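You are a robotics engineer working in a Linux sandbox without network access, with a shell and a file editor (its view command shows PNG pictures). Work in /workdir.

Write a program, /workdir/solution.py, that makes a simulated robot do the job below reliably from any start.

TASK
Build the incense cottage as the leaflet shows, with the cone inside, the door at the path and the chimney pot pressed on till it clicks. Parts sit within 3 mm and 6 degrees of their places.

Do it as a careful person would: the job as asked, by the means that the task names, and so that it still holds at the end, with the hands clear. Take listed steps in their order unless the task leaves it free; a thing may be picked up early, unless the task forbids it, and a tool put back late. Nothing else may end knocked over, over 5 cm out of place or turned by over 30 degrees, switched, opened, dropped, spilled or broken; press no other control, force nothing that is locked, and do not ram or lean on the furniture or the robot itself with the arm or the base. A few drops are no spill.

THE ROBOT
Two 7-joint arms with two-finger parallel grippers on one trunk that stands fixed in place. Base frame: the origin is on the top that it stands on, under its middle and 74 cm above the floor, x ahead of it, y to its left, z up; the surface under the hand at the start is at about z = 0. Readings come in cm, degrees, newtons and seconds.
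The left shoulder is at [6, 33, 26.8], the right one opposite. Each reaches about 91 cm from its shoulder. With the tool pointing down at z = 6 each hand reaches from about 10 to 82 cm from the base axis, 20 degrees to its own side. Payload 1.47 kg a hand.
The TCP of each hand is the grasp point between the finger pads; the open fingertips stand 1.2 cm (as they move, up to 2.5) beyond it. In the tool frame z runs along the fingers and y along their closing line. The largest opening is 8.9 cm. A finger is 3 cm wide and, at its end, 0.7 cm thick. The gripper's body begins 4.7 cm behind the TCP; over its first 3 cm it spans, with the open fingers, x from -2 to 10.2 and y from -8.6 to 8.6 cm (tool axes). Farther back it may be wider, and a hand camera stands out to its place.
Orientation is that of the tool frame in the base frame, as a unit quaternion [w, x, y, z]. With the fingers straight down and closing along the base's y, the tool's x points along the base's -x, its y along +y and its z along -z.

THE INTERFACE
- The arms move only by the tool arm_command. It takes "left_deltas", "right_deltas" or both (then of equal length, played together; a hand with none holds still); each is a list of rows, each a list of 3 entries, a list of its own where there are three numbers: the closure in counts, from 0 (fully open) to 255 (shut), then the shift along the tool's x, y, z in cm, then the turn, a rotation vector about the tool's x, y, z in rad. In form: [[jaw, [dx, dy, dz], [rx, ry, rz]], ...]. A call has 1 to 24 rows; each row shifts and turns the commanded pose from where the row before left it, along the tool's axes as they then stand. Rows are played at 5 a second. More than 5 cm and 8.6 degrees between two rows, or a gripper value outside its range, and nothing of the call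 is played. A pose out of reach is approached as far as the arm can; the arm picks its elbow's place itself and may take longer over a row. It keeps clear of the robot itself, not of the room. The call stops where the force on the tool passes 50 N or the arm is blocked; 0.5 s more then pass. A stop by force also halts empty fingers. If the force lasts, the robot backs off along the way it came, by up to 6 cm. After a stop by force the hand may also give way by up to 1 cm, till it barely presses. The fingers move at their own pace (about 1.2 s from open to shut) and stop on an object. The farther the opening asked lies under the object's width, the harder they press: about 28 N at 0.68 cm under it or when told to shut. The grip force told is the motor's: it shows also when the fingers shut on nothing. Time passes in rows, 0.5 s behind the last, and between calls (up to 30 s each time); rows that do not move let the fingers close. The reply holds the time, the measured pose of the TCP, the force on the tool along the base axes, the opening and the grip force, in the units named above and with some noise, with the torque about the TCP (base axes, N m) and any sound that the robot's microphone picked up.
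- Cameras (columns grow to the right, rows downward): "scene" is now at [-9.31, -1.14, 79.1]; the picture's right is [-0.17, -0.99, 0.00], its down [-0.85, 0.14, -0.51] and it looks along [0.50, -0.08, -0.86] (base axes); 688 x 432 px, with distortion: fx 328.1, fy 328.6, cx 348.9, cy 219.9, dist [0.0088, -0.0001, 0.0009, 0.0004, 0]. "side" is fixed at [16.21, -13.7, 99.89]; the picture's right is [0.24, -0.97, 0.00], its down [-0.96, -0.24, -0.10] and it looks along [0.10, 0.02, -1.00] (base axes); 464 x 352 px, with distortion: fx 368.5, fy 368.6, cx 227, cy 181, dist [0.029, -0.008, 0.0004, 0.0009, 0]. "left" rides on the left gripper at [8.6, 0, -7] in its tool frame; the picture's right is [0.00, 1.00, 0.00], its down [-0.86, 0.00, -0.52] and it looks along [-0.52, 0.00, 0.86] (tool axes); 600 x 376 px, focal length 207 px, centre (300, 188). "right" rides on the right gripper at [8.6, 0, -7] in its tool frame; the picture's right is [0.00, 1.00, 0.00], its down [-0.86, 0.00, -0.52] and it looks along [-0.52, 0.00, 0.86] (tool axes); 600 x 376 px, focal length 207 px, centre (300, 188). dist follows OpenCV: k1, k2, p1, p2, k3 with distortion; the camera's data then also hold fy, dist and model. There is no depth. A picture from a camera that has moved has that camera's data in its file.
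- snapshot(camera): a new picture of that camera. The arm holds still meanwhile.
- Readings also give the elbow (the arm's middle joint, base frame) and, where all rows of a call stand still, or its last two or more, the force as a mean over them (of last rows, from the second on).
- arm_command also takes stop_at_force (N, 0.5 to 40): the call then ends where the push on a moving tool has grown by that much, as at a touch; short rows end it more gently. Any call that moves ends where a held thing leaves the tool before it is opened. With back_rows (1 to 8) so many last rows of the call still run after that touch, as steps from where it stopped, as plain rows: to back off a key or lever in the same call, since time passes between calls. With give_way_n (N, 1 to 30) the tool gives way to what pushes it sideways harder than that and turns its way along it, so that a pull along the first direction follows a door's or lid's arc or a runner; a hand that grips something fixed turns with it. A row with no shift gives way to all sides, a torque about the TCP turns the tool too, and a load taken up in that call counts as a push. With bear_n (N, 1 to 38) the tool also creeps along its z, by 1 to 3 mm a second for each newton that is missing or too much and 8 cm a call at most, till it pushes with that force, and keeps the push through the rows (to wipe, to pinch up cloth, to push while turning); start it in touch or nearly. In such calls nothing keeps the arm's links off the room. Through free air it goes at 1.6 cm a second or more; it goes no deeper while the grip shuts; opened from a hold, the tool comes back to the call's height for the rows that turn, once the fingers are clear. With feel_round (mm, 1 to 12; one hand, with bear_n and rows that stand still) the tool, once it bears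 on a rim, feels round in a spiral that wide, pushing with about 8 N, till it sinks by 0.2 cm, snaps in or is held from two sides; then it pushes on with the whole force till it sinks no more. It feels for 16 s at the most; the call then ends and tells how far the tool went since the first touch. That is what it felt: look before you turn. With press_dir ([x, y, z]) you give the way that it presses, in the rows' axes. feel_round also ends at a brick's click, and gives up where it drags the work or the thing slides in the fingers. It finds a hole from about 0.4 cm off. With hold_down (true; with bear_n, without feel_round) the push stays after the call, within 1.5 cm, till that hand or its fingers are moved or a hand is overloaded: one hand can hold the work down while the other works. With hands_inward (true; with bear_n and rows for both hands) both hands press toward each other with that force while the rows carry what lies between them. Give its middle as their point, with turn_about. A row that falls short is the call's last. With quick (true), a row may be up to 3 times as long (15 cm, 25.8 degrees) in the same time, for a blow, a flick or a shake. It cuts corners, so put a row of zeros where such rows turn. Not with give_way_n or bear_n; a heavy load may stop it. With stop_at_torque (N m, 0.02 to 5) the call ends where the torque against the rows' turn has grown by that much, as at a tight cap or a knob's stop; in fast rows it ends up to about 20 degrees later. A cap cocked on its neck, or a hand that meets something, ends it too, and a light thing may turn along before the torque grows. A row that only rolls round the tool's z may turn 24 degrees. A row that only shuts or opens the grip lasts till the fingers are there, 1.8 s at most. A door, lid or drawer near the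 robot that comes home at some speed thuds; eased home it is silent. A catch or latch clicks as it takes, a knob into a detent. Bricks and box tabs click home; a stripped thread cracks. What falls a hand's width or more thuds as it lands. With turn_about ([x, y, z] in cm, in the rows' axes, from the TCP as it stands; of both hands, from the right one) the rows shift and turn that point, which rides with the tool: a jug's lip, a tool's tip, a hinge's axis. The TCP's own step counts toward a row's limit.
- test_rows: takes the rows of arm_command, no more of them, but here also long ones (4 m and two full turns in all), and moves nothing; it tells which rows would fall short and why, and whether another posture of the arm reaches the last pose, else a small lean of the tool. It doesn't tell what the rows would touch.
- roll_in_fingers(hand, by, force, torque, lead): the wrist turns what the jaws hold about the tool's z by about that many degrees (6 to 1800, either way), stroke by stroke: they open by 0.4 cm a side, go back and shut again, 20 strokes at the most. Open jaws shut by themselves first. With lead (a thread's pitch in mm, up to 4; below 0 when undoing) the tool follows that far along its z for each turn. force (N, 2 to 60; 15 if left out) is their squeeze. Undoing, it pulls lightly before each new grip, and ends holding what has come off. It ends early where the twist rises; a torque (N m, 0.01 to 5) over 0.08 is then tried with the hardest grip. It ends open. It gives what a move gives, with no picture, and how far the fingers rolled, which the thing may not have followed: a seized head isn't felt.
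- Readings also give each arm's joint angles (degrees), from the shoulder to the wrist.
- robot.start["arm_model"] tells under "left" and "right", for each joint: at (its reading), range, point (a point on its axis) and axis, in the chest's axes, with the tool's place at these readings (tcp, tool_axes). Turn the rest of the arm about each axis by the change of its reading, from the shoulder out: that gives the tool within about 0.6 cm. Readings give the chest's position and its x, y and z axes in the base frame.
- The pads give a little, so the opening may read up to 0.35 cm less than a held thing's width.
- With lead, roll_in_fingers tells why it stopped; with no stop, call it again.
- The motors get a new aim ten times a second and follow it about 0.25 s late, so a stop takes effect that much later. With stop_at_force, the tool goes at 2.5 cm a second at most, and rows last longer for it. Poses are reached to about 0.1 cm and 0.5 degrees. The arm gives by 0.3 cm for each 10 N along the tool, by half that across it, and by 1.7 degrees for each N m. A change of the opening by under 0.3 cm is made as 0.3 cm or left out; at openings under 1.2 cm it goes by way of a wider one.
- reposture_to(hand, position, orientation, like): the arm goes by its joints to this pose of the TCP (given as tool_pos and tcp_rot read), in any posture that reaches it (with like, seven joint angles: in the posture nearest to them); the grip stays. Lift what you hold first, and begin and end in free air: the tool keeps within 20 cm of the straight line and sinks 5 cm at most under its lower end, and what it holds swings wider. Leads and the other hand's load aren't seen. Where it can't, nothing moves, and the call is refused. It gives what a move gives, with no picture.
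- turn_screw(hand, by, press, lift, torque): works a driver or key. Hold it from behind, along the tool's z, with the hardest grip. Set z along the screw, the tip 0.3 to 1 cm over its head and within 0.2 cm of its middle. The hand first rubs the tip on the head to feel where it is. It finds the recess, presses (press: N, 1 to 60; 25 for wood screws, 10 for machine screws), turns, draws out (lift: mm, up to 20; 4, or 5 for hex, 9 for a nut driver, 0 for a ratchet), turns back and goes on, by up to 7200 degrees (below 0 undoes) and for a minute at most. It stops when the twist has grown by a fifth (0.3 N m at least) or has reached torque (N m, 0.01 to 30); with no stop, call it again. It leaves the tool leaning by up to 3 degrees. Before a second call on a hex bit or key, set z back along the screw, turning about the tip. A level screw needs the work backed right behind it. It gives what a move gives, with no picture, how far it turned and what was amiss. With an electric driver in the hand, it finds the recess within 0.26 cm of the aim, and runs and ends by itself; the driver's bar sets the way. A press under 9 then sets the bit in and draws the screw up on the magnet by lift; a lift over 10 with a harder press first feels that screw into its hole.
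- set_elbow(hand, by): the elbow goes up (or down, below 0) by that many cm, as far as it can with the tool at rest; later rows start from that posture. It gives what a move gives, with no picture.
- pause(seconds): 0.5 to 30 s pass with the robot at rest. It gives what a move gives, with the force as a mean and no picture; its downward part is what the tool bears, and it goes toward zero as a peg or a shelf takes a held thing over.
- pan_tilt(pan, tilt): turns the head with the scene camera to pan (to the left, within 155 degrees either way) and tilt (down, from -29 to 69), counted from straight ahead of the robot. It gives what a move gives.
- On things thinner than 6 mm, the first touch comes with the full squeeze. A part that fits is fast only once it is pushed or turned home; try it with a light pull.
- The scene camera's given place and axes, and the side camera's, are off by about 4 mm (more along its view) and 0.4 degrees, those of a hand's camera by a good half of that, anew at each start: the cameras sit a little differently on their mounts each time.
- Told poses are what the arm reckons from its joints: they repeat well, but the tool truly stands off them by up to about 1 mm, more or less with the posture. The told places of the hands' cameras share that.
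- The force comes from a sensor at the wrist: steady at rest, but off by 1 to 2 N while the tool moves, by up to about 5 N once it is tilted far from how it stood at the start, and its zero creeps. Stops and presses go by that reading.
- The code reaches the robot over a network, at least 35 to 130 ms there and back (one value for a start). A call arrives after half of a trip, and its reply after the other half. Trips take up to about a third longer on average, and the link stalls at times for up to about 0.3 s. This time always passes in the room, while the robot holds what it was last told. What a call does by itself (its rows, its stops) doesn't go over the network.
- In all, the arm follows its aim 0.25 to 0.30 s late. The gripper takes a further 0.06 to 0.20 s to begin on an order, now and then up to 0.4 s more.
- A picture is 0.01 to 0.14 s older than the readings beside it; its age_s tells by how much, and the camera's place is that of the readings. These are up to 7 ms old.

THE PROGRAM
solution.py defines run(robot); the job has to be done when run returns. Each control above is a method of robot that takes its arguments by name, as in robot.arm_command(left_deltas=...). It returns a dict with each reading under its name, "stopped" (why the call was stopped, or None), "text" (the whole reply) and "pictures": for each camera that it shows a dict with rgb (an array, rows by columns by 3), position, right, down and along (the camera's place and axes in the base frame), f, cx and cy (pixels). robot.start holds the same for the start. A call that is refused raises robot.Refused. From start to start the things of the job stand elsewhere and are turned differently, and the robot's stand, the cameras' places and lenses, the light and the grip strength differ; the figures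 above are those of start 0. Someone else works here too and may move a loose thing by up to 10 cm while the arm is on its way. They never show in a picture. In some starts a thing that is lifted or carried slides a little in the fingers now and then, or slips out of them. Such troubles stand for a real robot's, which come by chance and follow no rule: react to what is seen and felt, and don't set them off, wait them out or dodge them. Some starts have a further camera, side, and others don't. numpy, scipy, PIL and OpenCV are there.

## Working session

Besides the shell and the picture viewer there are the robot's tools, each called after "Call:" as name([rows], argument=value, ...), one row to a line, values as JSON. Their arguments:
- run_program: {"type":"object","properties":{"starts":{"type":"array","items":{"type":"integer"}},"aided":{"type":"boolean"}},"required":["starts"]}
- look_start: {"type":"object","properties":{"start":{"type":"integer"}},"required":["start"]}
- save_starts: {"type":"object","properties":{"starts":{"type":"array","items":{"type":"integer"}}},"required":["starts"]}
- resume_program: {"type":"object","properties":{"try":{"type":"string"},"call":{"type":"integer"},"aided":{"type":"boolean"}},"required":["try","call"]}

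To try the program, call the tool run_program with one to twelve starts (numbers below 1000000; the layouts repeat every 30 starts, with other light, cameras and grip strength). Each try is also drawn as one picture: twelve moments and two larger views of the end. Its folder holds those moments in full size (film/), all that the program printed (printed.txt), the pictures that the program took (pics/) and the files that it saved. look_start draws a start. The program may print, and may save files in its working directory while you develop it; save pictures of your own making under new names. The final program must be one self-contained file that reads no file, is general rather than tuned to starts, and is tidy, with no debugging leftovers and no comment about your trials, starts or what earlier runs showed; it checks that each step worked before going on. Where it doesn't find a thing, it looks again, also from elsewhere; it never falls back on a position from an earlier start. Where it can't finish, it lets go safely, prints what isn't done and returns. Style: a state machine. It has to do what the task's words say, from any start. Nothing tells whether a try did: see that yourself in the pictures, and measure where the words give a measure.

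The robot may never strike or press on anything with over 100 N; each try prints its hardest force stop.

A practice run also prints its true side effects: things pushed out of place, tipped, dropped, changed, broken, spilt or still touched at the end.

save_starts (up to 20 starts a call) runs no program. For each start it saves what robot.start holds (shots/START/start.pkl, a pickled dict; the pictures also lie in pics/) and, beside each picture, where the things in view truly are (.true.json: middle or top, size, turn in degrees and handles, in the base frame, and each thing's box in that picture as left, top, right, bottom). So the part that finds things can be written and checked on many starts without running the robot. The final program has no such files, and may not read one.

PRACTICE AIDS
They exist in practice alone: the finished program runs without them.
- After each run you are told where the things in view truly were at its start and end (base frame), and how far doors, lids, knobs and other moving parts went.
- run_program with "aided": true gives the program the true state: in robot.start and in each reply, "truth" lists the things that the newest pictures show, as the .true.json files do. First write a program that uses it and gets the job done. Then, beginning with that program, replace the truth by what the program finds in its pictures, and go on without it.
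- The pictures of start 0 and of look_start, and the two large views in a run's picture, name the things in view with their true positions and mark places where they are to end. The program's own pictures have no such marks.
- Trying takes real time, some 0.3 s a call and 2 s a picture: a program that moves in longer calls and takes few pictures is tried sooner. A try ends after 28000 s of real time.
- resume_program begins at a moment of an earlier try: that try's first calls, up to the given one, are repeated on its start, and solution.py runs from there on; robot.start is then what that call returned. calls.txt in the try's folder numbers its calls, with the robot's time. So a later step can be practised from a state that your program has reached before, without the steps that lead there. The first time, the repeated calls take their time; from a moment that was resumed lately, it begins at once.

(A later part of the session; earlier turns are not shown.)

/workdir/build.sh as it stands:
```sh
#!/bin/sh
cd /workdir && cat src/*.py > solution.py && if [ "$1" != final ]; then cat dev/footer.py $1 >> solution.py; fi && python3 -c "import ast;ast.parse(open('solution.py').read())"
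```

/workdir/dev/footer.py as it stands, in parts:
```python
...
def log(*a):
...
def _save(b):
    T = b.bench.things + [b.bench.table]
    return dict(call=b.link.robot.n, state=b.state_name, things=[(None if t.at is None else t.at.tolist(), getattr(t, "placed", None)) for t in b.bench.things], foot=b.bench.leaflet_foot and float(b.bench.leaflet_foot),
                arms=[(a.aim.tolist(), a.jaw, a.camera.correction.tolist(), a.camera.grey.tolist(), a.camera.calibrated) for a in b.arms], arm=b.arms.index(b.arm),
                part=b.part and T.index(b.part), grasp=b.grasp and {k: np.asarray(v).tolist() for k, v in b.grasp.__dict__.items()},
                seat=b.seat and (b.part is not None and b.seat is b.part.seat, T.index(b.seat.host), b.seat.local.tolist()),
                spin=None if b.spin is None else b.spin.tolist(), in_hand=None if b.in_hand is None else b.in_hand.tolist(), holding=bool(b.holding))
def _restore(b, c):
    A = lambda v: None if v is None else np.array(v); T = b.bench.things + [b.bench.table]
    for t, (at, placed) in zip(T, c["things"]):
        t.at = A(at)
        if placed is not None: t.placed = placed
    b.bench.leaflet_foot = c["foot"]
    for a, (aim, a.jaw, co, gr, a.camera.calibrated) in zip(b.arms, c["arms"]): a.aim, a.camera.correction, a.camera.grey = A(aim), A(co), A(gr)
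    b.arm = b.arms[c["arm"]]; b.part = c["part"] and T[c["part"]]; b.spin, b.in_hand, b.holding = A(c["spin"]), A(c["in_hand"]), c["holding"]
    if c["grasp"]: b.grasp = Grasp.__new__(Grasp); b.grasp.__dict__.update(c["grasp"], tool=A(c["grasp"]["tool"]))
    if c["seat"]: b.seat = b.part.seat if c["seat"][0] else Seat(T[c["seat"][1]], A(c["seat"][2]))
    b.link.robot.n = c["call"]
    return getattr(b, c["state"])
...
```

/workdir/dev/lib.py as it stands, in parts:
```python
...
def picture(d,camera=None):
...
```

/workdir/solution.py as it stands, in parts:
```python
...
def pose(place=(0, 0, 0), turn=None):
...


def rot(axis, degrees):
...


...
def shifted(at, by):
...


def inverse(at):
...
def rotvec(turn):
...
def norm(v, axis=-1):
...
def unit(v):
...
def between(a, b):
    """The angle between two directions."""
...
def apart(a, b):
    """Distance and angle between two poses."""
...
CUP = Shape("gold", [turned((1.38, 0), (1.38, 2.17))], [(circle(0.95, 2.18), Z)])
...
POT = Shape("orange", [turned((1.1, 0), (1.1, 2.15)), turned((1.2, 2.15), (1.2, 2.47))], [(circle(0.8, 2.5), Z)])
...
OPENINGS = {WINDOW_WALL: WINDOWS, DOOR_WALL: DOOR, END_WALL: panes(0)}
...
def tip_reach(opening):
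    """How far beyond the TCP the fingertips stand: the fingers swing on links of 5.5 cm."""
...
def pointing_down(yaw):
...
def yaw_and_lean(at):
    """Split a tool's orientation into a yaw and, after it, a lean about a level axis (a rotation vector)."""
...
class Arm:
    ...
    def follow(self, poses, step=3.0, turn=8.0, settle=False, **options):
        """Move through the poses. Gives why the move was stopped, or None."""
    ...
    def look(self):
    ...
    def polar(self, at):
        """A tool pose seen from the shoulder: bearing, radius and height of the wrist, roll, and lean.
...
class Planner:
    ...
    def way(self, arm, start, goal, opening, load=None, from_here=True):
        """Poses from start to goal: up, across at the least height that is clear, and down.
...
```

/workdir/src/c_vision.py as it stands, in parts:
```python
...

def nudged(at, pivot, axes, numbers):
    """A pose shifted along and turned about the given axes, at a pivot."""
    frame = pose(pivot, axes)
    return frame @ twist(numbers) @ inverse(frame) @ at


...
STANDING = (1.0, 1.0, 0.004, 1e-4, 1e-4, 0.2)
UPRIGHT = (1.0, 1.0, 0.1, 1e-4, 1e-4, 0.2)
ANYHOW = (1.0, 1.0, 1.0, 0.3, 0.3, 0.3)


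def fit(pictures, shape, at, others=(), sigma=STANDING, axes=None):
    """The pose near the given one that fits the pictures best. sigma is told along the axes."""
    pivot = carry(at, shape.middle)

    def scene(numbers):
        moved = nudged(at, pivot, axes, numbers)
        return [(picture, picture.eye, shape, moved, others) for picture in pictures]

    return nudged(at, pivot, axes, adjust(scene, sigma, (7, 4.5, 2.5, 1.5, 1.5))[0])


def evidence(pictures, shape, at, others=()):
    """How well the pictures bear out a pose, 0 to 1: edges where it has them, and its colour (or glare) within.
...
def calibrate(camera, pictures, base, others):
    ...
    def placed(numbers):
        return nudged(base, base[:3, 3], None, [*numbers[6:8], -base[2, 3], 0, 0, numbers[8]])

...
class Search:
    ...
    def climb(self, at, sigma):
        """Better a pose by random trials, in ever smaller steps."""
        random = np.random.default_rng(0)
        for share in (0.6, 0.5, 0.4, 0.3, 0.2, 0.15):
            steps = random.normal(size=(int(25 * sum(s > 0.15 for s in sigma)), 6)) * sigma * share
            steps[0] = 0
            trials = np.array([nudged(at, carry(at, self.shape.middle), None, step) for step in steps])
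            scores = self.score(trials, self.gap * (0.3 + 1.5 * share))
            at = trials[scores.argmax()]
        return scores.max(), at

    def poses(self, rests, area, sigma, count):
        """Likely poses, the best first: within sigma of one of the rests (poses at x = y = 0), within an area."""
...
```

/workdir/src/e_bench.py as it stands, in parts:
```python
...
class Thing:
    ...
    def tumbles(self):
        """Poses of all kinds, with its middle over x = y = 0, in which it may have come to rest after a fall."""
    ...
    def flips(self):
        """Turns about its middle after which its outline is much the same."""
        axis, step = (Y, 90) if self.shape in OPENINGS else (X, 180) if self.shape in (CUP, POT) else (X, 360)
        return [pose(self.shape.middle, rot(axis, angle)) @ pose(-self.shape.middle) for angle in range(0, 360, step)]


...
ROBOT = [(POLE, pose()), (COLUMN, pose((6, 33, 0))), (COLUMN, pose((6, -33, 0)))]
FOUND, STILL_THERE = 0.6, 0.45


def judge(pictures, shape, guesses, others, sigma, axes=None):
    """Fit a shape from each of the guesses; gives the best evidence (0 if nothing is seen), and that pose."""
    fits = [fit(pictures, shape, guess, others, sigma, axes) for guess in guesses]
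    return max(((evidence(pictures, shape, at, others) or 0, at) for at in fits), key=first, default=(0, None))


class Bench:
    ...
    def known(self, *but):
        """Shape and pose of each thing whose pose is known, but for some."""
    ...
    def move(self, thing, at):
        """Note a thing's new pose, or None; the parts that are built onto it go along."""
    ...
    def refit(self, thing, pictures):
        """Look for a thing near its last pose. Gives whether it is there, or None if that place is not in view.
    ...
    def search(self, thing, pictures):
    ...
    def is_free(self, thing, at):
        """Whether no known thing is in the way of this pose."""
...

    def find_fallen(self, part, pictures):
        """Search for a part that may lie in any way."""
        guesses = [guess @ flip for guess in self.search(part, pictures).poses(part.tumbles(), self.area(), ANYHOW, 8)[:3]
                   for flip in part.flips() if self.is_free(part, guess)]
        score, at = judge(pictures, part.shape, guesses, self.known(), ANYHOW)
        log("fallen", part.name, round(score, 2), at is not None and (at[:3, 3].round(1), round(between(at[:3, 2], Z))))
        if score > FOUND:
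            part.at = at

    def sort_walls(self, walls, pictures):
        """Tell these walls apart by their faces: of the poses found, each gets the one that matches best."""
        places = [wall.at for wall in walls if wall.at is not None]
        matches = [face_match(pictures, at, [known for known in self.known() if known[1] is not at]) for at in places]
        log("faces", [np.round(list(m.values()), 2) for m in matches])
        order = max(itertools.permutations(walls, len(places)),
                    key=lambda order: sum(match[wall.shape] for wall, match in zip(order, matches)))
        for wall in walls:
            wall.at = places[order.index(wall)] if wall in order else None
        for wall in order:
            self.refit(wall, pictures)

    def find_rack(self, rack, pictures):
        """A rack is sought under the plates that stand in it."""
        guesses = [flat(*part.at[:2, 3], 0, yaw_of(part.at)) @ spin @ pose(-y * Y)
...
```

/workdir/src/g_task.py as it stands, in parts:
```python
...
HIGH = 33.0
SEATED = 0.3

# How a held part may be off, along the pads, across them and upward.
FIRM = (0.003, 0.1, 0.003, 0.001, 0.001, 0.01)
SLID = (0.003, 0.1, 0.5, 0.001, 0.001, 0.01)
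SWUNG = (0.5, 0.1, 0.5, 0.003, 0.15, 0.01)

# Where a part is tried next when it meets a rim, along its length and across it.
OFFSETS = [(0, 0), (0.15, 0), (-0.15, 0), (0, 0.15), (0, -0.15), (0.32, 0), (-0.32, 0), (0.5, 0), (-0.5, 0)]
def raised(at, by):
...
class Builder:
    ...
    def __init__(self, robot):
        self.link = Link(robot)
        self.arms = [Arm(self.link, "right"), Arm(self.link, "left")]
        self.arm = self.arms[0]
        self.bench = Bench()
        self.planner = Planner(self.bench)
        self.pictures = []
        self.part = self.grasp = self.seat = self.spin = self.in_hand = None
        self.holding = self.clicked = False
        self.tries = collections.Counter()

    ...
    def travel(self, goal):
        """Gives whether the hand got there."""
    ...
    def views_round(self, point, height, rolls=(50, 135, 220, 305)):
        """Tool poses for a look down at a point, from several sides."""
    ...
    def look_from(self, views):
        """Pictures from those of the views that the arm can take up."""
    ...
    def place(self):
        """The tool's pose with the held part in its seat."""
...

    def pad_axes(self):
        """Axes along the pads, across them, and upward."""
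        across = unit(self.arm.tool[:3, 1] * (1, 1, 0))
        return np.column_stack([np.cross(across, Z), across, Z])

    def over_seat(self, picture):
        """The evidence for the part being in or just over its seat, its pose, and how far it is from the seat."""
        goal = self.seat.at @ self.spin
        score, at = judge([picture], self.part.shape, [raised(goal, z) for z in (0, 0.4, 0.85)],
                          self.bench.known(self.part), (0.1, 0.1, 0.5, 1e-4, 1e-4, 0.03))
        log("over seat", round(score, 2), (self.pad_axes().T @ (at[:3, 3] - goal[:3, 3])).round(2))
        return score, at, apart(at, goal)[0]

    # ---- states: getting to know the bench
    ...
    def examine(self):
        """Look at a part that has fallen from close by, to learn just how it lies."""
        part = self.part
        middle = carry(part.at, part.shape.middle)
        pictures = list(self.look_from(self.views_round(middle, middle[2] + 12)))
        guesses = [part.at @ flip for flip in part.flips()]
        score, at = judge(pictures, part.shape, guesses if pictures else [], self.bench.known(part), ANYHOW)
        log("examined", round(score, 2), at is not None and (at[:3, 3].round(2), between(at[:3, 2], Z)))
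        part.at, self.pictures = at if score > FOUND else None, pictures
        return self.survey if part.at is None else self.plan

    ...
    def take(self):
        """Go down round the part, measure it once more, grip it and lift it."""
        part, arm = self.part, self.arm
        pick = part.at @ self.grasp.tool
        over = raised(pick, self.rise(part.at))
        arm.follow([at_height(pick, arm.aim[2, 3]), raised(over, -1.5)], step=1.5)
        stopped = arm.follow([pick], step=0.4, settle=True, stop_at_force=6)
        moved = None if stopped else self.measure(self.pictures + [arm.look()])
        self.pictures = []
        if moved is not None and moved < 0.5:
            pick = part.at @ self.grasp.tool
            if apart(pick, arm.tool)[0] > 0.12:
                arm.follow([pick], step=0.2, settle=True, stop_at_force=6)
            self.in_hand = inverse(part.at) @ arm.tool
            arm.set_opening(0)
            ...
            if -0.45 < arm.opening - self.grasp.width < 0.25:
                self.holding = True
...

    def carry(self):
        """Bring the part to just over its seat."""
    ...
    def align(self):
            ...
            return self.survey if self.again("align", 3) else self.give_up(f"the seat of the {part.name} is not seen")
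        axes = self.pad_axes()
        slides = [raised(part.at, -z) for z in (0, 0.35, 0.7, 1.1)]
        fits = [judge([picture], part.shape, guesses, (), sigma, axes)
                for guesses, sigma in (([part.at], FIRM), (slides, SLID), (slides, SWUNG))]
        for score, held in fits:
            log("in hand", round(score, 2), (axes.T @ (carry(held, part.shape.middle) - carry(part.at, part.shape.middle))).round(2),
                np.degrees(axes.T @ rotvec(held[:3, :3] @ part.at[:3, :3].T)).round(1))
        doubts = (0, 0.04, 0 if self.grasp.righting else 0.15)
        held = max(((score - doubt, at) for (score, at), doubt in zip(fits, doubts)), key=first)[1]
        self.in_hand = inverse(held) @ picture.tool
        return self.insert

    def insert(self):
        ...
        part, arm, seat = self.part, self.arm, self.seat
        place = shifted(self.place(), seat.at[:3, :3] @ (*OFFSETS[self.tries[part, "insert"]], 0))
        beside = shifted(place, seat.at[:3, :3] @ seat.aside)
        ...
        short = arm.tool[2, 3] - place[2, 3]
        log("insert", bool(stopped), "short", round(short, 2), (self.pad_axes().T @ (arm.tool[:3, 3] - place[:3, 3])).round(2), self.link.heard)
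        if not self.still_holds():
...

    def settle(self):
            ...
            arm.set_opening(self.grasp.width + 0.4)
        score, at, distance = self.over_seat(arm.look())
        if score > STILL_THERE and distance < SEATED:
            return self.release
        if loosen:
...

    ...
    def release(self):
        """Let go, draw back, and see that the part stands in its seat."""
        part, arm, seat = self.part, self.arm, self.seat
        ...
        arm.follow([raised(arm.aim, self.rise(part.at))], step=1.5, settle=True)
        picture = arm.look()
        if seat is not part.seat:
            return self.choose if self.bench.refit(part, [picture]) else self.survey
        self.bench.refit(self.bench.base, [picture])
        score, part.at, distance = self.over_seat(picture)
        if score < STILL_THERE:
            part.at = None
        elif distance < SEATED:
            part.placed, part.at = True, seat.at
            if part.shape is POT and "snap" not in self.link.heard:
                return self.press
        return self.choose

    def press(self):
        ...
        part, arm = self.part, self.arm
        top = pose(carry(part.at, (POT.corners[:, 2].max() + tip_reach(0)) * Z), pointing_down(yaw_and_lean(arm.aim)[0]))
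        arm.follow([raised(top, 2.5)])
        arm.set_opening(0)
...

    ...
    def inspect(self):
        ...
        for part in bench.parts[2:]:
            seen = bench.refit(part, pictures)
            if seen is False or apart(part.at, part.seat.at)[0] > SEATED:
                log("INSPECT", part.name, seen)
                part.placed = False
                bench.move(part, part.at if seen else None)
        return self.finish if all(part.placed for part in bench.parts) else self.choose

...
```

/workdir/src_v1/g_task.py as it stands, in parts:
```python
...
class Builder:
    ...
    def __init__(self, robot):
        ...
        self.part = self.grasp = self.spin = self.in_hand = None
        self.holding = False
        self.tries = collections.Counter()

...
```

```bash
cd /workdir && python3 - <<'E'
import re
def sub(path,*pairs):
    s=open(path).read()
    for a,b in pairs:
        assert s.count(a)==1,(path,s.count(a),a)
        s=s.replace(a,b)
    open(path,'w').write(s)
open('dev/sub.py','w').write('''def sub(path,*pairs):
    s=open('/workdir/src/'+path).read()
    for a,b in pairs:
        assert s.count(a)==1,(path,s.count(a),a)
        s=s.replace(a,b)
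    open('/workdir/src/'+path,'w').write(s)
''')
sub('src/c_vision.py',
('''def nudged(at, pivot, axes, numbers):
    """A pose shifted along and turned about the given axes, at a pivot."""
    frame = pose(pivot, axes)
    return''','''def nudged(at, frame, numbers):
    """A pose shifted along and turned about the axes of a frame."""
    return'''),
('''sigma=STANDING, axes=None):
    """The pose near the given one that fits the pictures best. sigma is told along the axes."""
    pivot = carry(at, shape.middle)
''','''sigma=STANDING, frame=None):
    """The pose near the given one that fits the pictures best. sigma is told in a frame, or at the shape's middle."""
    frame = pose(carry(at, shape.middle)) if frame is None else frame
'''),
('moved = nudged(at, pivot, axes, numbers)','moved = nudged(at, frame, numbers)'),
('return nudged(at, pivot, axes, adjust','return nudged(at, frame, adjust'),
('nudged(base, base[:3, 3], None, [','nudged(base, pose(base[:3, 3]), ['),
('nudged(at, carry(at, self.shape.middle), None, step)','nudged(at, pose(carry(at, self.shape.middle)), step)'),
('ANYHOW = (1.0, 1.0, 1.0, 0.3, 0.3, 0.3)\n','ANYHOW = (1.0, 1.0, 1.0, 0.3, 0.3, 0.3)\nIN_SEAT = (0.04, 0.04, 0.04, 0.005, 0.005, 0.01)\n'))
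sub('src/e_bench.py',
('others, sigma, axes=None):','others, sigma, frame=None):'),('guess, others, sigma, axes)','guess, others, sigma, frame)'),
('''    def find_fallen(self, part, pictures):
        """Search for a part that may lie in any way."""
        guesses = [guess @ flip for guess in self.search(part, pictures).poses(part.tumbles(), self.area(), ANYHOW, 8)[:3]
                   for flip in part.flips() if self.is_free(part, guess)]
        score, at = judge(pictures, part.shape, guesses, self.known(), ANYHOW)
        log("fallen", part.name, round(score, 2), at is not None and (at[:3, 3].round(1), round(between(at[:3, 2], Z))))
        if score > FOUND:
            part.at = at
''','''    def find_fallen(self, part, pictures):
        """Search for a part that may lie in any way: near its last pose, if it has one."""
        area = self.area() if part.at is None else [(v - 2.5, v + 2.5) for v in carry(part.at, part.shape.middle)[:2]]
        guesses = self.search(part, pictures).poses(part.tumbles(), area, ANYHOW, 8)[:4]
        guesses = [guess @ flip for guess in guesses + [part.at] * (part.at is not None)
                   for flip in part.flips() if self.is_free(part, guess)]
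        score, at = judge(pictures, part.shape, guesses, self.known(part), ANYHOW)
        log("fallen", part.name, round(score, 2), at is not None and (carry(at, part.shape.middle).round(1), round(between(at[:3, 2], Z))))
        part.at = at if score > FOUND else None

    def check_seat(self, part, pictures):
        """Whether a part is in its seat. If it is not, its pose is measured anew, or forgotten."""
        goal, others = part.seat.at, self.known(part)
        seated = judge(pictures, part.shape, [goal], others, IN_SEAT)[0]
        guesses = [goal @ pose(0.5 * Z, rot(Y, lean)) for lean in (-15, 0, 15)] + [goal]
        score, at = judge(pictures, part.shape, guesses, others, ANYHOW)
        distance = norm(carry(at, part.shape.middle) - carry(goal, part.shape.middle))
        close = distance < SEATED and between(at[:3, 2], Z) < 5
        part.placed = seated > STILL_THERE and (close or seated > score - 0.08)
        log("seat" if part.placed else "UNSEATED", part.name, round(seated, 2), round(score, 2), round(distance, 2), round(between(at[:3, 2], Z), 1))
        self.move(part, goal if part.placed else at if score > STILL_THERE else None)
        return part.placed
'''),
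('FOUND, STILL_THERE = 0.6, 0.45\n','FOUND, STILL_THERE = 0.6, 0.45\nSEATED = 0.3\n'),
('''        axis, step = (Y, 90) if self.shape in OPENINGS else (X, 180) if self.shape in (CUP, POT) else (X, 360)
        return [pose(self.shape.middle, rot(axis, angle)) @ pose(-self.shape.middle) for angle in range(0, 360, step)]''',
'''        turns = [rot(Y, angle) for angle in (90, 180, 270) if self.shape in (CUP, POT, *OPENINGS)]
        turns += [rot(X, angle) for angle in (90, 270) if self.shape in (CUP, POT)]
        return [pose()] + [pose(self.shape.middle, turn) @ pose(-self.shape.middle) for turn in turns]'''))
sub('src/g_task.py',
('SEATED = 0.3\n',''),
('''FIRM = (0.003, 0.1, 0.003, 0.001, 0.001, 0.01)
''',''),
('SWUNG = (0.5, 0.1, 0.5, 0.003, 0.15, 0.01)','SWUNG = (0.04, 0.1, 0.5, 0.003, 0.15, 0.01)'),
('along its length and across it.','along the pads and across them.'),
('self.spin = self.in_hand = None','self.spin = self.gripped = self.in_hand = None'),
('self.holding = self.clicked = False','self.holding = False'),
('''    def pad_axes(self):
        """Axes along the pads, across them, and upward."""
        across = unit(self.arm.tool[:3, 1] * (1, 1, 0))
        return np.column_stack([np.cross(across, Z), across, Z])

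    def over_seat(self, picture):
        """The evidence for the part being in or just over its seat, its pose, and how far it is from the seat."""
        goal = self.seat.at @ self.spin
        score, at = judge([picture], self.part.shape, [raised(goal, z) for z in (0, 0.4, 0.85)],
                          self.bench.known(self.part), (0.1, 0.1, 0.5, 1e-4, 1e-4, 0.03))
        log("over seat", round(score, 2), (self.pad_axes().T @ (at[:3, 3] - goal[:3, 3])).round(2))
        return score, at, apart(at, goal)[0]
''','''    def pads(self):
        """A frame where the pads grip, with axes along them, across them, and upward."""
        tool = self.arm.tool
        across = unit(tool[:3, 1] * (1, 1, 0))
        return pose(carry(tool, (tip_reach(self.arm.opening) - 0.8) * Z), np.column_stack([np.cross(across, Z), across, Z]))
'''),
('''        guesses = [part.at @ flip for flip in part.flips()]
        score, at = judge(pictures, part.shape, guesses if pictures else [], self.bench.known(part), ANYHOW)
        log("examined", round(score, 2), at is not None and (at[:3, 3].round(2), between(at[:3, 2], Z)))
        part.at, self.pictures = at if score > FOUND else None, pictures
        return''','''        if pictures:
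            self.bench.find_fallen(part, pictures)
        self.pictures = pictures
        return'''),
('self.in_hand = inverse(part.at) @ arm.tool','self.gripped = self.in_hand = inverse(part.at) @ arm.tool'),
('''        axes = self.pad_axes()
        slides = [raised(part.at, -z) for z in (0, 0.35, 0.7, 1.1)]
        fits = [judge([picture], part.shape, guesses, (), sigma, axes)
                for guesses, sigma in (([part.at], FIRM), (slides, SLID), (slides, SWUNG))]
        for score, held in fits:
            log("in hand", round(score, 2), (axes.T @ (carry(held, part.shape.middle) - carry(part.at, part.shape.middle))).round(2),
                np.degrees(axes.T @ rotvec(held[:3, :3] @ part.at[:3, :3].T)).round(1))
        doubts = (0, 0.04, 0 if self.grasp.righting else 0.15)
        held = max(((score - doubt, at) for (score, at), doubt in zip(fits, doubts)), key=first)[1]
        self.in_hand = inverse(held) @ picture.tool
''','''        pads = self.pads()
        slides = [raised(picture.tool @ inverse(self.gripped), -z) for z in (0, 0.35, 0.7, 1.1, 1.5)]
        swings = [nudged(at, pads, (0, 0, 0, 0, angle, 0)) for at in slides[::2] for angle in (-0.3, 0, 0.3)]
        slid_score, slid = judge([picture], part.shape, slides, (), SLID, pads)
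        swung_score, swung = judge([picture], part.shape, swings, (), SWUNG, pads)
        for score, held in (slid_score, slid), (swung_score, swung):
            log("in hand", round(score, 2), (pads[:3, :3].T @ (carry(held, part.shape.middle) - carry(slides[0], part.shape.middle))).round(2),
                np.degrees(pads[:3, :3].T @ rotvec(held[:3, :3] @ slides[0][:3, :3].T)).round(1))
        self.in_hand = inverse(swung if swung_score > slid_score + 0.15 else slid) @ picture.tool
'''),
('place = shifted(self.place(), seat.at[:3, :3] @ (*OFFSETS','place = shifted(self.place(), self.pads()[:3, :3] @ (*OFFSETS'),
('(self.pad_axes().T @ (arm.tool[:3, 3] - place[:3, 3]))','(self.pads()[:3, :3].T @ (arm.tool[:3, 3] - place[:3, 3]))'),
('''        score, at, distance = self.over_seat(arm.look())
        if score > STILL_THERE and distance < SEATED:
''','''        goal = self.seat.at @ self.spin
        score, at = judge([arm.look()], self.part.shape, [raised(goal, z) for z in (0, 0.4, 0.85)],
                          self.bench.known(self.part), SLID, self.pads())
        log("over seat", round(score, 2), (self.pads()[:3, :3].T @ (at[:3, 3] - goal[:3, 3])).round(2))
        if score > STILL_THERE and apart(at, goal)[0] < SEATED:
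'''),
('''        picture = arm.look()
        if seat is not part.seat:
            return self.choose if self.bench.refit(part, [picture]) else self.survey
        self.bench.refit(self.bench.base, [picture])
        score, part.at, distance = self.over_seat(picture)
        if score < STILL_THERE:
            part.at = None
        elif distance < SEATED:
            part.placed, part.at = True, seat.at
            if part.shape is POT and "snap" not in self.link.heard:
                return self.press
        return self.choose
''','''        return self.verify

    def verify(self):
        """Look at the part from two sides, to see that it stands in its seat."""
        part, arm, bench = self.part, self.arm, self.bench
        roll, middle = arm.polar(arm.aim)[3], carry(part.at, part.shape.middle)
        views = self.views_round(middle, middle[2] + 11, [roll + 70 * np.sign(180 - roll)])
        pictures = [arm.look(), *self.look_from(views)]
        if self.seat is not part.seat:
            return self.choose if bench.refit(part, pictures) else self.survey
        bench.refit(bench.base, pictures)
        if bench.check_seat(part, pictures) and part.shape is POT and "snap" not in self.link.heard:
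            return self.press
        return self.choose
'''),
('"""Let go, draw back, and see that the part stands in its seat."""','"""Let go and draw back."""'),
('''        top = pose(carry(part.at, (POT.corners[:, 2].max() + tip_reach(0)) * Z), pointing_down(yaw_and_lean(arm.aim)[0]))
        arm.follow([raised(top, 2.5)])''','''        top = pose(carry(part.at, (POT.corners[:, 2].max() + tip_reach(0)) * Z), pointing_down(yaw_and_lean(arm.aim)[0]))
        self.travel(raised(top, 2.5))'''),
('''            seen = bench.refit(part, pictures)
            if seen is False or apart(part.at, part.seat.at)[0] > SEATED:
                log("INSPECT", part.name, seen)
                part.placed = False
                bench.move(part, part.at if seen else None)
''','''            if part.placed and part.at is not None and evidence(pictures, part.shape, part.at, bench.known(part)) is not None:
                bench.check_seat(part, pictures)
'''))
s=open('dev/footer.py').read()
s=s.replace('in_hand=None if b.in_hand is None else b.in_hand.tolist(),','in_hand=None if b.in_hand is None else b.in_hand.tolist(), gripped=None if b.gripped is None else b.gripped.tolist(),')
s=s.replace('A(c["in_hand"]), c["holding"]','A(c["in_hand"]), c["holding"]; b.gripped = A(c["gripped"])')
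open('dev/footer.py','w').write(s)
E
./build.sh && python3 -m pyflakes solution.py 2>/dev/null | head
```

```text
(no output)
```

Call:
run_program(starts=[9,4,10,16], aided=true)

```text
start 9: the program ran to its end; ended at 369 s after 212 calls; force stops 0; side effects: none; picture: runs/017_start9/film.png
truly, at the start (base frame, cm): cottage base middle [34.2, -10.8, 1.2], turned -92.0 degrees; door wall middle [26.6, 12.5, 4.9], turned -93.0 degrees; two-window wall middle [31.8, 12.2, 4.9], turned -93.0 degrees; end wall middle [27.6, -32.3, 4.9], turned -82.0 degrees; end wall middle [32.8, -31.5, 4.9], turned -82.0 degrees; tall fir middle [37.0, 11.8, 6.0], turned -93.0 degrees; short fir middle [22.5, -33.0, 4.5], turned -82.0 degrees; burner cup middle [20.2, -16.2, 1.1], turned 56.0 degrees; incense cone middle [15.4, -25.7, 1.7], turned -166.0 degrees; cottage roof middle [49.3, -11.2, 3.6], turned -103.0 degrees; chimney pot middle [49.1, -21.6, 1.3], turned -33.0 degrees; mould divider middle [31.2, -53.5, 4.7], turned -90.0 degrees; mould divider middle [35.8, -53.5, 4.7], turned -90.0 degrees; mould divider middle [26.6, -53.5, 4.7], turned -90.0 degrees; mould divider middle [40.4, -53.5, 4.7], turned -90.0 degrees; divider rack middle [33.5, -53.5, 1.0], turned -90.0 degrees
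truly, at the end (base frame, cm): cottage base middle [34.2, -10.8, 1.2], turned -92.0 degrees; door wall middle [32.2, -7.5, 5.3], turned -92.0 degrees; two-window wall middle [40.1, -7.8, 5.4], turned 88.0 degrees; end wall middle [35.6, -12.4, 5.3], turned -1.0 degrees; end wall middle [35.9, -2.8, 5.3], turned 178.0 degrees; tall fir middle [37.0, 11.8, 6.0], turned -93.0 degrees; short fir middle [22.5, -33.0, 4.5], turned -82.0 degrees; burner cup middle [35.7, -7.5, 2.6], turned -18.0 degrees; incense cone middle [35.8, -7.4, 4.7], turned 176.0 degrees; cottage roof middle [37.7, -5.6, 12.4], turned -92.0 degrees; chimney pot middle [49.1, -21.6, 1.3], turned -33.0 degrees; vanity slab middle [36.0, 49.0, 1.0], turned -90.0 degrees; cotton jar middle [37.0, 32.5, 2.5], turned -90.0 degrees; cottage leaflet middle [64.9, -12.0, 13.3], turned -90.0 degrees; toothbrush tumbler middle [47.0, 32.5, 3.9], turned -90.0 degrees; wall rack middle [31.8, 12.2, 1.0], turned -93.0 degrees
Not done: the base was not found. Not in place: roof, chimney pot, short fir, tall fir.
64:survey roof; 64:TRAVEL FAILED None 1.2223084015857768 0.5125 | cpu 47 real 368

start 4: the program ran to its end; ended at 371 s after 220 calls; force stops 2, the hardest at 76 N; side effects: none; picture: runs/017_start4/film.png
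truly, at the start (base frame, cm): cottage base middle [32.7, -11.6, 1.2], turned -92.0 degrees; door wall middle [36.7, 8.1, 4.9], turned -100.0 degrees; two-window wall middle [41.9, 7.2, 4.9], turned -100.0 degrees; end wall middle [33.9, -31.9, 4.9], turned -86.0 degrees; end wall middle [39.1, -31.5, 4.9], turned -86.0 degrees; tall fir middle [47.0, 6.3, 6.0], turned -100.0 degrees; short fir middle [28.7, -32.3, 4.5], turned -86.0 degrees; burner cup middle [19.6, -23.0, 1.1], turned -82.0 degrees; incense cone middle [15.5, -4.6, 1.7], turned -162.0 degrees; cottage roof middle [47.7, -16.1, 3.6], turned -89.0 degrees; chimney pot middle [48.1, -31.1, 1.3], turned 37.0 degrees; mould divider middle [40.4, -53.5, 4.7], turned -90.0 degrees; cottage leaflet middle [64.3, -12.4, 13.3], turned -89.0 degrees; mould divider middle [35.8, -53.5, 4.7], turned -90.0 degrees; mould divider middle [31.2, -53.5, 4.7], turned -90.0 degrees; wall rack middle [41.9, 7.2, 1.0], turned -100.0 degrees
truly, at the end (base frame, cm): cottage base middle [32.7, -11.6, 1.2], turned -92.0 degrees; door wall middle [27.2, -8.2, 2.9], turned -92.0 degrees; two-window wall middle [42.4, -8.7, 1.9], turned 88.0 degrees; end wall middle [34.4, -3.7, 5.3], turned 178.0 degrees; end wall middle [33.9, -16.7, 2.9], turned -2.0 degrees; tall fir middle [46.9, 6.3, 6.0], turned -100.0 degrees; short fir middle [28.7, -32.3, 4.5], turned -86.0 degrees; burner cup middle [34.2, -8.5, 2.6], turned -158.0 degrees; incense cone middle [34.2, -8.5, 4.7], turned 108.0 degrees; cottage roof middle [49.8, -10.1, 3.8], turned -93.0 degrees; chimney pot middle [48.1, -31.1, 1.3], turned 37.0 degrees; vanity slab middle [36.0, 49.0, 1.0], turned -90.0 degrees; cottage leaflet middle [64.3, -12.4, 13.3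], turned -89.0 degrees; cotton jar middle [37.0, 32.5, 2.5], turned -90.0 degrees; wall rack middle [41.8, 7.2, 1.0], turned -100.0 degrees; toothbrush tumbler middle [47.0, 32.5, 3.9], turned -90.0 degrees
Not done: the base was not found. Not in place: roof, chimney pot, short fir, tall fir.
64:survey roof; 64:TRAVEL FAILED None 2.1203287533060546 1.7189; 64:STOP  the force on the tool passed its limit; 64:TRAVEL FAILED stopped in row 3 (right hand):; 64:TRAVEL FAILED None 1.5268394556065414 0.2562; 64:TRAVEL FAILED None 1.8118285051576237 4.0326; 64:STOP  the force on the tool passed its limit; 64:TRAVEL FAILED stopped in row 4 (right hand):; 64:TRAVEL FAILED None 0.7714661379242005 0.5843; 64:TRAVEL FAILED None 0.8865449369825912 0.6682 | cpu 42 real 381

start 10: the program ran to its end; ended at 381 s after 212 calls; force stops 0; side effects: none; picture: runs/017_start10/film.png
truly, at the start (base frame, cm): cottage base middle [30.8, -22.8, 1.2], turned -95.0 degrees; door wall middle [29.4, 2.1, 4.9], turned -101.0 degrees; two-window wall middle [34.5, 1.1, 4.9], turned -101.0 degrees; end wall middle [38.4, -41.6, 4.9], turned -85.0 degrees; end wall middle [43.6, -41.2, 4.9], turned -85.0 degrees; tall fir middle [39.6, 0.0, 6.0], turned -101.0 degrees; short fir middle [33.2, -42.0, 4.5], turned -85.0 degrees; burner cup middle [17.5, -34.9, 1.1], turned 5.0 degrees; incense cone middle [12.1, -15.0, 1.7], turned -54.0 degrees; cottage roof middle [49.8, -16.8, 3.6], turned -93.0 degrees; chimney pot middle [50.6, -33.6, 1.3], turned 116.0 degrees; wall rack middle [34.5, 1.1, 1.0], turned -101.0 degrees; panel rack middle [38.4, -41.6, 1.0], turned -85.0 degrees; cottage leaflet middle [64.9, -22.0, 13.3], turned -90.0 degrees; mould divider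 middle [40.4, -63.5, 4.7], turned -90.0 degrees; mould divider middle [35.8, -63.5, 4.7], turned -90.0 degrees
truly, at the end (base frame, cm): cottage base middle [30.8, -22.8, 1.2], turned -95.0 degrees; door wall middle [28.9, -19.4, 5.3], turned 85.0 degrees; two-window wall middle [36.8, -20.2, 5.4], turned 85.0 degrees; end wall middle [32.1, -24.4, 5.3], turned -5.0 degrees; end wall middle [32.9, -15.0, 5.3], turned 175.0 degrees; tall fir middle [39.6, 0.0, 6.0], turned -101.0 degrees; short fir middle [33.2, -42.0, 4.5], turned -85.0 degrees; burner cup middle [32.5, -19.7, 2.6], turned -30.0 degrees; incense cone middle [32.5, -19.7, 4.7], turned -6.0 degrees; cottage roof middle [34.6, -17.8, 12.5], turned -102.0 degrees; chimney pot middle [50.6, -33.6, 1.3], turned 116.0 degrees; vanity slab middle [36.0, 39.0, 1.0], turned -90.0 degrees; wall rack middle [34.5, 1.1, 1.0], turned -101.0 degrees; cottage leaflet middle [64.9, -22.0, 13.3], turned -90.0 degrees; panel rack middle [38.4, -41.6, 1.0], turned -85.0 degrees; bathroom set leaflet middle [64.4, 39.0, 13.3], turned -90.0 degrees
Not done: the base was not found. Not in place: roof, chimney pot, short fir, tall fir.
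64:survey roof; 64:TRAVEL FAILED None 1.2041879399696356 0.4942; 64:TRAVEL FAILED None 0.8527988539318218 0.9922 | cpu 43 real 367

start 16: the program ran to its end; ended at 308 s after 226 calls; force stops 0; side effects: none; picture: runs/017_start16/film.png
truly, at the start (base frame, cm): cottage base middle [28.3, -18.3, 1.2], turned -93.0 degrees; door wall middle [15.4, 1.6, 4.9], turned -99.0 degrees; two-window wall middle [20.5, 0.8, 4.9], turned -99.0 degrees; end wall middle [31.0, -37.5, 4.9], turned -87.0 degrees; end wall middle [36.2, -37.2, 4.9], turned -87.0 degrees; tall fir middle [25.6, -0.1, 6.0], turned -99.0 degrees; short fir middle [25.8, -37.7, 4.5], turned -87.0 degrees; burner cup middle [11.9, -26.1, 1.1], turned -162.0 degrees; incense cone middle [10.0, -18.0, 1.7], turned -136.0 degrees; cottage roof middle [44.0, -13.7, 3.6], turned -106.0 degrees; chimney pot middle [42.4, -30.8, 1.3], turned 23.0 degrees; cottage leaflet middle [59.9, -17.0, 13.3], turned -90.0 degrees; panel rack middle [31.0, -37.5, 1.0], turned -87.0 degrees; mould divider middle [26.2, -58.5, 4.7], turned -90.0 degrees; mould divider middle [30.8, -58.5, 4.7], turned -90.0 degrees; mould divider middle [21.6, -58.5, 4.7], turned -90.0 degrees
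truly, at the end (base frame, cm): cottage base middle [28.3, -18.3, 1.2], turned -93.0 degrees; door wall middle [15.4, 1.6, 4.9], turned -99.0 degrees; two-window wall middle [20.5, 0.8, 4.9], turned -99.0 degrees; end wall middle [31.0, -36.4, 4.9], turned -87.0 degrees; end wall middle [36.1, -36.2, 4.9], turned -88.0 degrees; tall fir middle [25.6, -0.1, 6.0], turned -99.0 degrees; short fir middle [25.8, -36.7, 4.5], turned -88.0 degrees; burner cup middle [11.9, -26.1, 1.1], turned -162.0 degrees; incense cone middle [10.0, -18.0, 1.7], turned -136.0 degrees; cottage roof middle [44.0, -13.7, 3.6], turned -106.0 degrees; chimney pot middle [42.4, -30.8, 1.3], turned 23.0 degrees; vanity slab middle [31.0, 44.0, 1.0], turned -90.0 degrees; tumbler top middle [37.0, 19.0, 1.0], turned -90.0 degrees; jar lid middle [28.5, 19.0, 1.7], turned -90.0 degrees; bathroom set leaflet middle [59.4, 44.0, 13.3], turned -90.0 degrees; wall rack middle [20.5, 0.8, 1.0], turned -99.0 degrees
Not done: the burner cup could not be put in place. Not in place: burner cup, incense cone, two-window wall, outer end wall, inner end wall, door wall, roof, chimney pot, short fir, tall fir.
7:TAKE FAILED None 0.03480567380646114; 8:survey burner cu; 8:TRAVEL FAILED None 6.780294978833886 0.19847; 12:TAKE FAILED None 0.0563277578848872; 13:survey burner cu; 16:TRAVEL FAILED None 2.54311357298734 0.205120; 20:TAKE FAILED None 0.03900920938865681; 21:survey burner cu; 21:STOP  the arm was blocked (forearm on someth; 25:TAKE FAILED None 0.029499536193051363; 26:survey burner cu; 26:TRAVEL FAILED None 5.280009469688479 0.36236; 30:TAKE FAILED None 0.058917577651859086; 31:survey burner cu; 31:TRAVEL FAILED None 7.080515517954888 0.25623; 35:TAKE FAILED None 0.023513480803402622; 36:survey burner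 cu; 36:TRAVEL FAILED None 6.910123009035364 0.28069; 40:TAKE FAILED None 0.06370788399430091; 41:survey burner cu; 44:TRAVEL FAILED None 2.6093788880304296 0.1084; 48:TAKE FAILED None 0.04272642661037293; 49:survey burner cu; 49:TRAVEL FAILED None 5.222777039085623 0.34377 | cpu 33 real 240
```

```bash
cd /workdir && sed -n '/plan roof/,$p' runs/017_start9/log.txt | cut -c1-170 | head -60; echo; sed -n '/plan burner/,$p' runs/017_start16/log.txt | cut -c1-200 | head -30; grep STOP runs/017_start16/log.txt; grep -h "seat " runs/017_start{9,4,10}/log.txt
```

```text
#59 286s/286/35 plan roof right
    option right 0.0 base tilts 0 0 rolls 50.0 228.0 True
#60 286s/286/36 approach roof right
    picture 38 ([49.3, -11.2, 3.6], -103.0, 0, 'in tool', [0.01, -0.03, 10.31])
    refit roof 0.94 [-0.05 -0.04  0.  ] 0.0
#61 292s/290/36 take roof right
    picture 39 ([49.3, -11.2, 3.6], -103.0, 0, 'in tool', [-0.04, -0.04, 3.3])
    refit roof 0.92 [0.01 0.01 0.06] 0.0
    gripped 2.59 [-0.6, -0.7, 0.8] [ 0.004 -0.017 -0.115]
#62 299s/295/36 carry roof right
#63 307s/301/36 align roof right
    picture 40 ([35.8, -7.7, 14.3], 88.0, 0, 'in tool', [0.05, 0.06, 3.32])
#64 307s/302/36 survey roof right
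    picture 41 ([40.0, -11.9, 29.7], 0.0, 0, 'in tool', [-0.01, -0.06, 3.28])
    picture 42 ([36.0, -38.0, 29.7], -30.0, 1, 'in tool', [0.11, -0.05, 3.36])
    picture 43 ([34.0, 8.1, 29.5], 40.0, 0, 'in tool', [0.0, -0.11, 3.56])
    refit base 0.35 [-0.06 -0.05  0.07] 0.0
    refit rack 0.73 [ 0.02 -0.02  0.03] 0.0
    refit rack 0.56 [ 0.09 -0.    0.09] 0.0
    refit chimney pot 0.85 [-0.02 -0.03  0.06] 3.8
    refit short fir 0.49 [0.13 0.01 0.09] 1.1
    refit tall fir 0.82 [-0.02  0.01 -0.02] 0.6
    candidate base 0.3 [ 34.1 -10.9   0.1]
    candidate base 0.22 [ 1.2 34.1 -0. ]
    candidate base 0.26 [ 1.  32.9  0. ]
    candidate base 0.32 [ -2.3 -56.1  -0.3]
    faces []
    picture 44 ([34.1, -21.9, 28.9], -80.0, 0, 'in tool', [-0.07, -0.05, 4.05])
    picture 45 ([34.0, -2.0, 28.6], 90.0, 0, 'in tool', [0.01, -0.03, 4.39])
    refit rack 0.73 [ 0.01  0.01 -0.  ] 0.0
    refit rack 0.62 [-0.12 -0.02 -0.06] 0.0
    refit chimney pot 0.86 [-0.02  0.01 -0.01] 2.2
    refit short fir 0.6 [-0.03 -0.02  0.02] 0.3
    refit tall fir 0.84 [ 0.01 -0.02  0.02] 0.3
    candidate base 0.22 [ 1.2 34.1 -0. ]
    candidate base 0.25 [  1.5 -36.    0.1]
    candidate base 0.24 [  1.3 -33.2   0.1]
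    candidate base 0.27 [ 1.6 34.1  0. ]
    faces []
    picture 46 ([38.7, -8.5, 17.6], 166.0, 0, 'in tool', [-0.06, 0.1, 4.42])
    picture 47 ([35.3, -10.7, 17.6], 81.0, 0, 'in tool', [0.02, 0.0, 4.38])
    picture 48 ([32.7, -7.5, 17.6], -5.0, 0, 'in tool', [-0.02, -0.04, 4.45])
    picture 49 ([35.8, -4.6, 17.6], -90.0, 0, 'in tool', [-0.13, -0.05, 4.39])
    refit rack 0.71 [-0.01  0.01 -0.01] 0.0
    refit rack 0.67 [ 0.02  0.   -0.03] 0.1
    refit chimney pot 0.88 [ 0.02  0.   -0.  ] 3.5
    refit short fir 0.75 [-0.09 -0.01 -0.1 ] 1.1
    refit tall fir 0.81 [ 0.03  0.02 -0.  ] 0.8
    candidate base 0.21 [  1.9 -36.1  -0. ]
    candidate base 0.23 [  1.1 -33.2  -0. ]
    candidate base 0.26 [ 1.1 34.4  0. ]
    candidate base 0.28 [ 1.1 33.6 -0. ]
    faces []
    TRAVEL FAILED None 1.2223084015857768 0.5125446029932897
        base None
        rack (31.71 12.00 -0.01 yaw -93.2 tilt 0.0)
        rack (27.66 -32.44 0.04 yaw 98.6 tilt 0.0)
        roof (35.77 -4.74 15.12 yaw 90.2 tilt 0.1)
        chimney pot (49.10 -21.72 0.09 yaw 7.6 tilt 0.0)
        short fir (22.55 -33.20 2.15 yaw 97.3 tilt 0.0)

#5 53s/74/23 plan burner cup right
    option right 12.8 base tilts 30 30 rolls 189.0 187.0 False
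    option right 13.2 base tilts 30 30 rolls 181.0 187.0 True
#6 53s/85/23 approach burner cup right
    picture 8 ([11.9, -26.1, 1.1], -162.0, 0, 'in tool', [4.69, -0.14, 8.71])
    refit burner cup 0.86 [-0.07 -0.04 -0.  ] 1.3
#7 83s/90/23 take burner cup right
    picture 9 ([11.9, -26.1, 1.1], -162.0, 0, 'in tool', [4.58, -0.16, 8.55])
    refit burner cup 0.88 [-0.01 -0.02 -0.02] 1.2
    gripped 0.0 [-0.2, -0.4, -0.3] [ 3.421 -0.097  5.994]
    TAKE FAILED None 0.03480567380646114
#8 91s/95/23 survey burner cup right
    TRAVEL FAILED None 6.780294978833886 0.19847820387380413
    picture 10 ([11.9, -26.1, 1.1], -162.0, 0, 'in tool', [-26.8, 1.92, 31.94])
    picture 11 ([11.9, -26.1, 1.1], -162.0, 0, 'in tool', [-38.91, 12.07, 31.83])
    refit base 0.9 [ 0.03 -0.02 -0.07] 0.1
    refit rack 0.67 [-0.01 -0.04 -0.05] 0.0
    refit rack 0.78 [-0.    0.01 -0.07] 0.1
    refit burner cup 0.93 [ 0.08  0.08 -0.05] 0.3
    refit incense cone 0.94 [ 0.04  0.06 -0.05] 0.8
    refit two-window wall 0.9 [-0.12 -0.09 -0.03] 0.1
    refit outer end wall 0.9 [ 0.03  0.05 -0.05] 0.2
    refit inner end wall 0.96 [ 0.    0.03 -0.03] 0.4
    refit door wall 0.89 [-0.05 -0.03  0.  ] 0.4
    refit roof 0.93 [ 0.02 -0.03 -0.08] 0.2
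    refit chimney pot 0.83 [ 0.02 -0.    0.03] 0.7
    refit short fir 0.91 [ 0.13  0.03 -0.01] 2.3
    refit tall fir 0.96 [-0.06 -0.06 -0.  ] 3.5
    faces []
        base (28.38 -18.39 -0.08 yaw -93.2 tilt 0.0)
    STOP  the arm was blocked (forearm on something outside); the commanded pose is now the measure
    seat burner cup 0.92 0.93 0.07 1.3
    seat incense cone 0.85 0.88 0.08 6.2
    seat two-window wall 0.89 0.94 0.08 0.9
    seat outer end wall 0.95 0.97 0.07 0.6
    seat inner end wall 0.95 0.93 0.15 0.5
    seat door wall 0.95 0.94 0.06 0.6
    seat burner cup 0.96 0.96 0.04 1.9
    seat incense cone 0.95 0.94 0.02 0.5
    seat two-window wall 0.96 0.95 0.11 0.7
    seat outer end wall 1.0 0.99 0.14 0.2
    seat inner end wall 0.99 0.95 0.09 0.4
    seat door wall 0.93 0.92 0.12 0.7
    seat burner cup 0.94 0.95 0.07 0.3
    seat incense cone 0.96 0.95 0.07 1.1
    seat two-window wall 0.92 0.93 0.06 0.8
    seat outer end wall 0.98 0.98 0.07 0.4
    seat inner end wall 0.96 0.97 0.1 0.4
    seat door wall 0.94 0.96 0.03 1.0
```

```bash
cd /workdir && ls runs/017_start16 runs/017_start16/film | head -40; sed -n 18,50p runs/017_start16/calls.txt | cut -c1-260
```

```text
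runs/017_start16:
calls.txt
ck.pkl
film
film.png
log.txt
pics
printed.txt
rec.pkl
solution.py

runs/017_start16/film:
00_0s.png
01_22s.png
02_41s.png
03_75s.png
04_92s.png
05_116s.png
06_137s.png
07_161s.png
08_191s.png
09_227s.png
10_272s.png
11_308s.png
18 30.1 s test_rows
19 33.9 s arm_command
20 34.0 s snapshot
21 35.1 s arm_command
22 35.9 s arm_command
23 35.9 s test_rows
24 41.3 s arm_command
25 42.9 s arm_command
26 42.9 s snapshot
27 43.0 s test_rows
28 46.4 s arm_command
29 46.5 s snapshot
30 46.5 s test_rows
31 51.9 s arm_command
32 53.1 s arm_command
33 53.1 s snapshot
34 74.9 s test_rows
35 75.0 s test_rows
36 80.8 s arm_command
37 81.8 s arm_command
38 83.4 s arm_command
39 83.4 s snapshot
40 84.4 s arm_command
41 85.2 s arm_command
42 85.3 s snapshot
43 86.5 s arm_command
44 88.0 s arm_command
45 89.6 s arm_command
46 90.6 s arm_command
47 92.1 s arm_command
48 93.7 s arm_command
49 93.8 s test_rows
50 98.2 s arm_command
```

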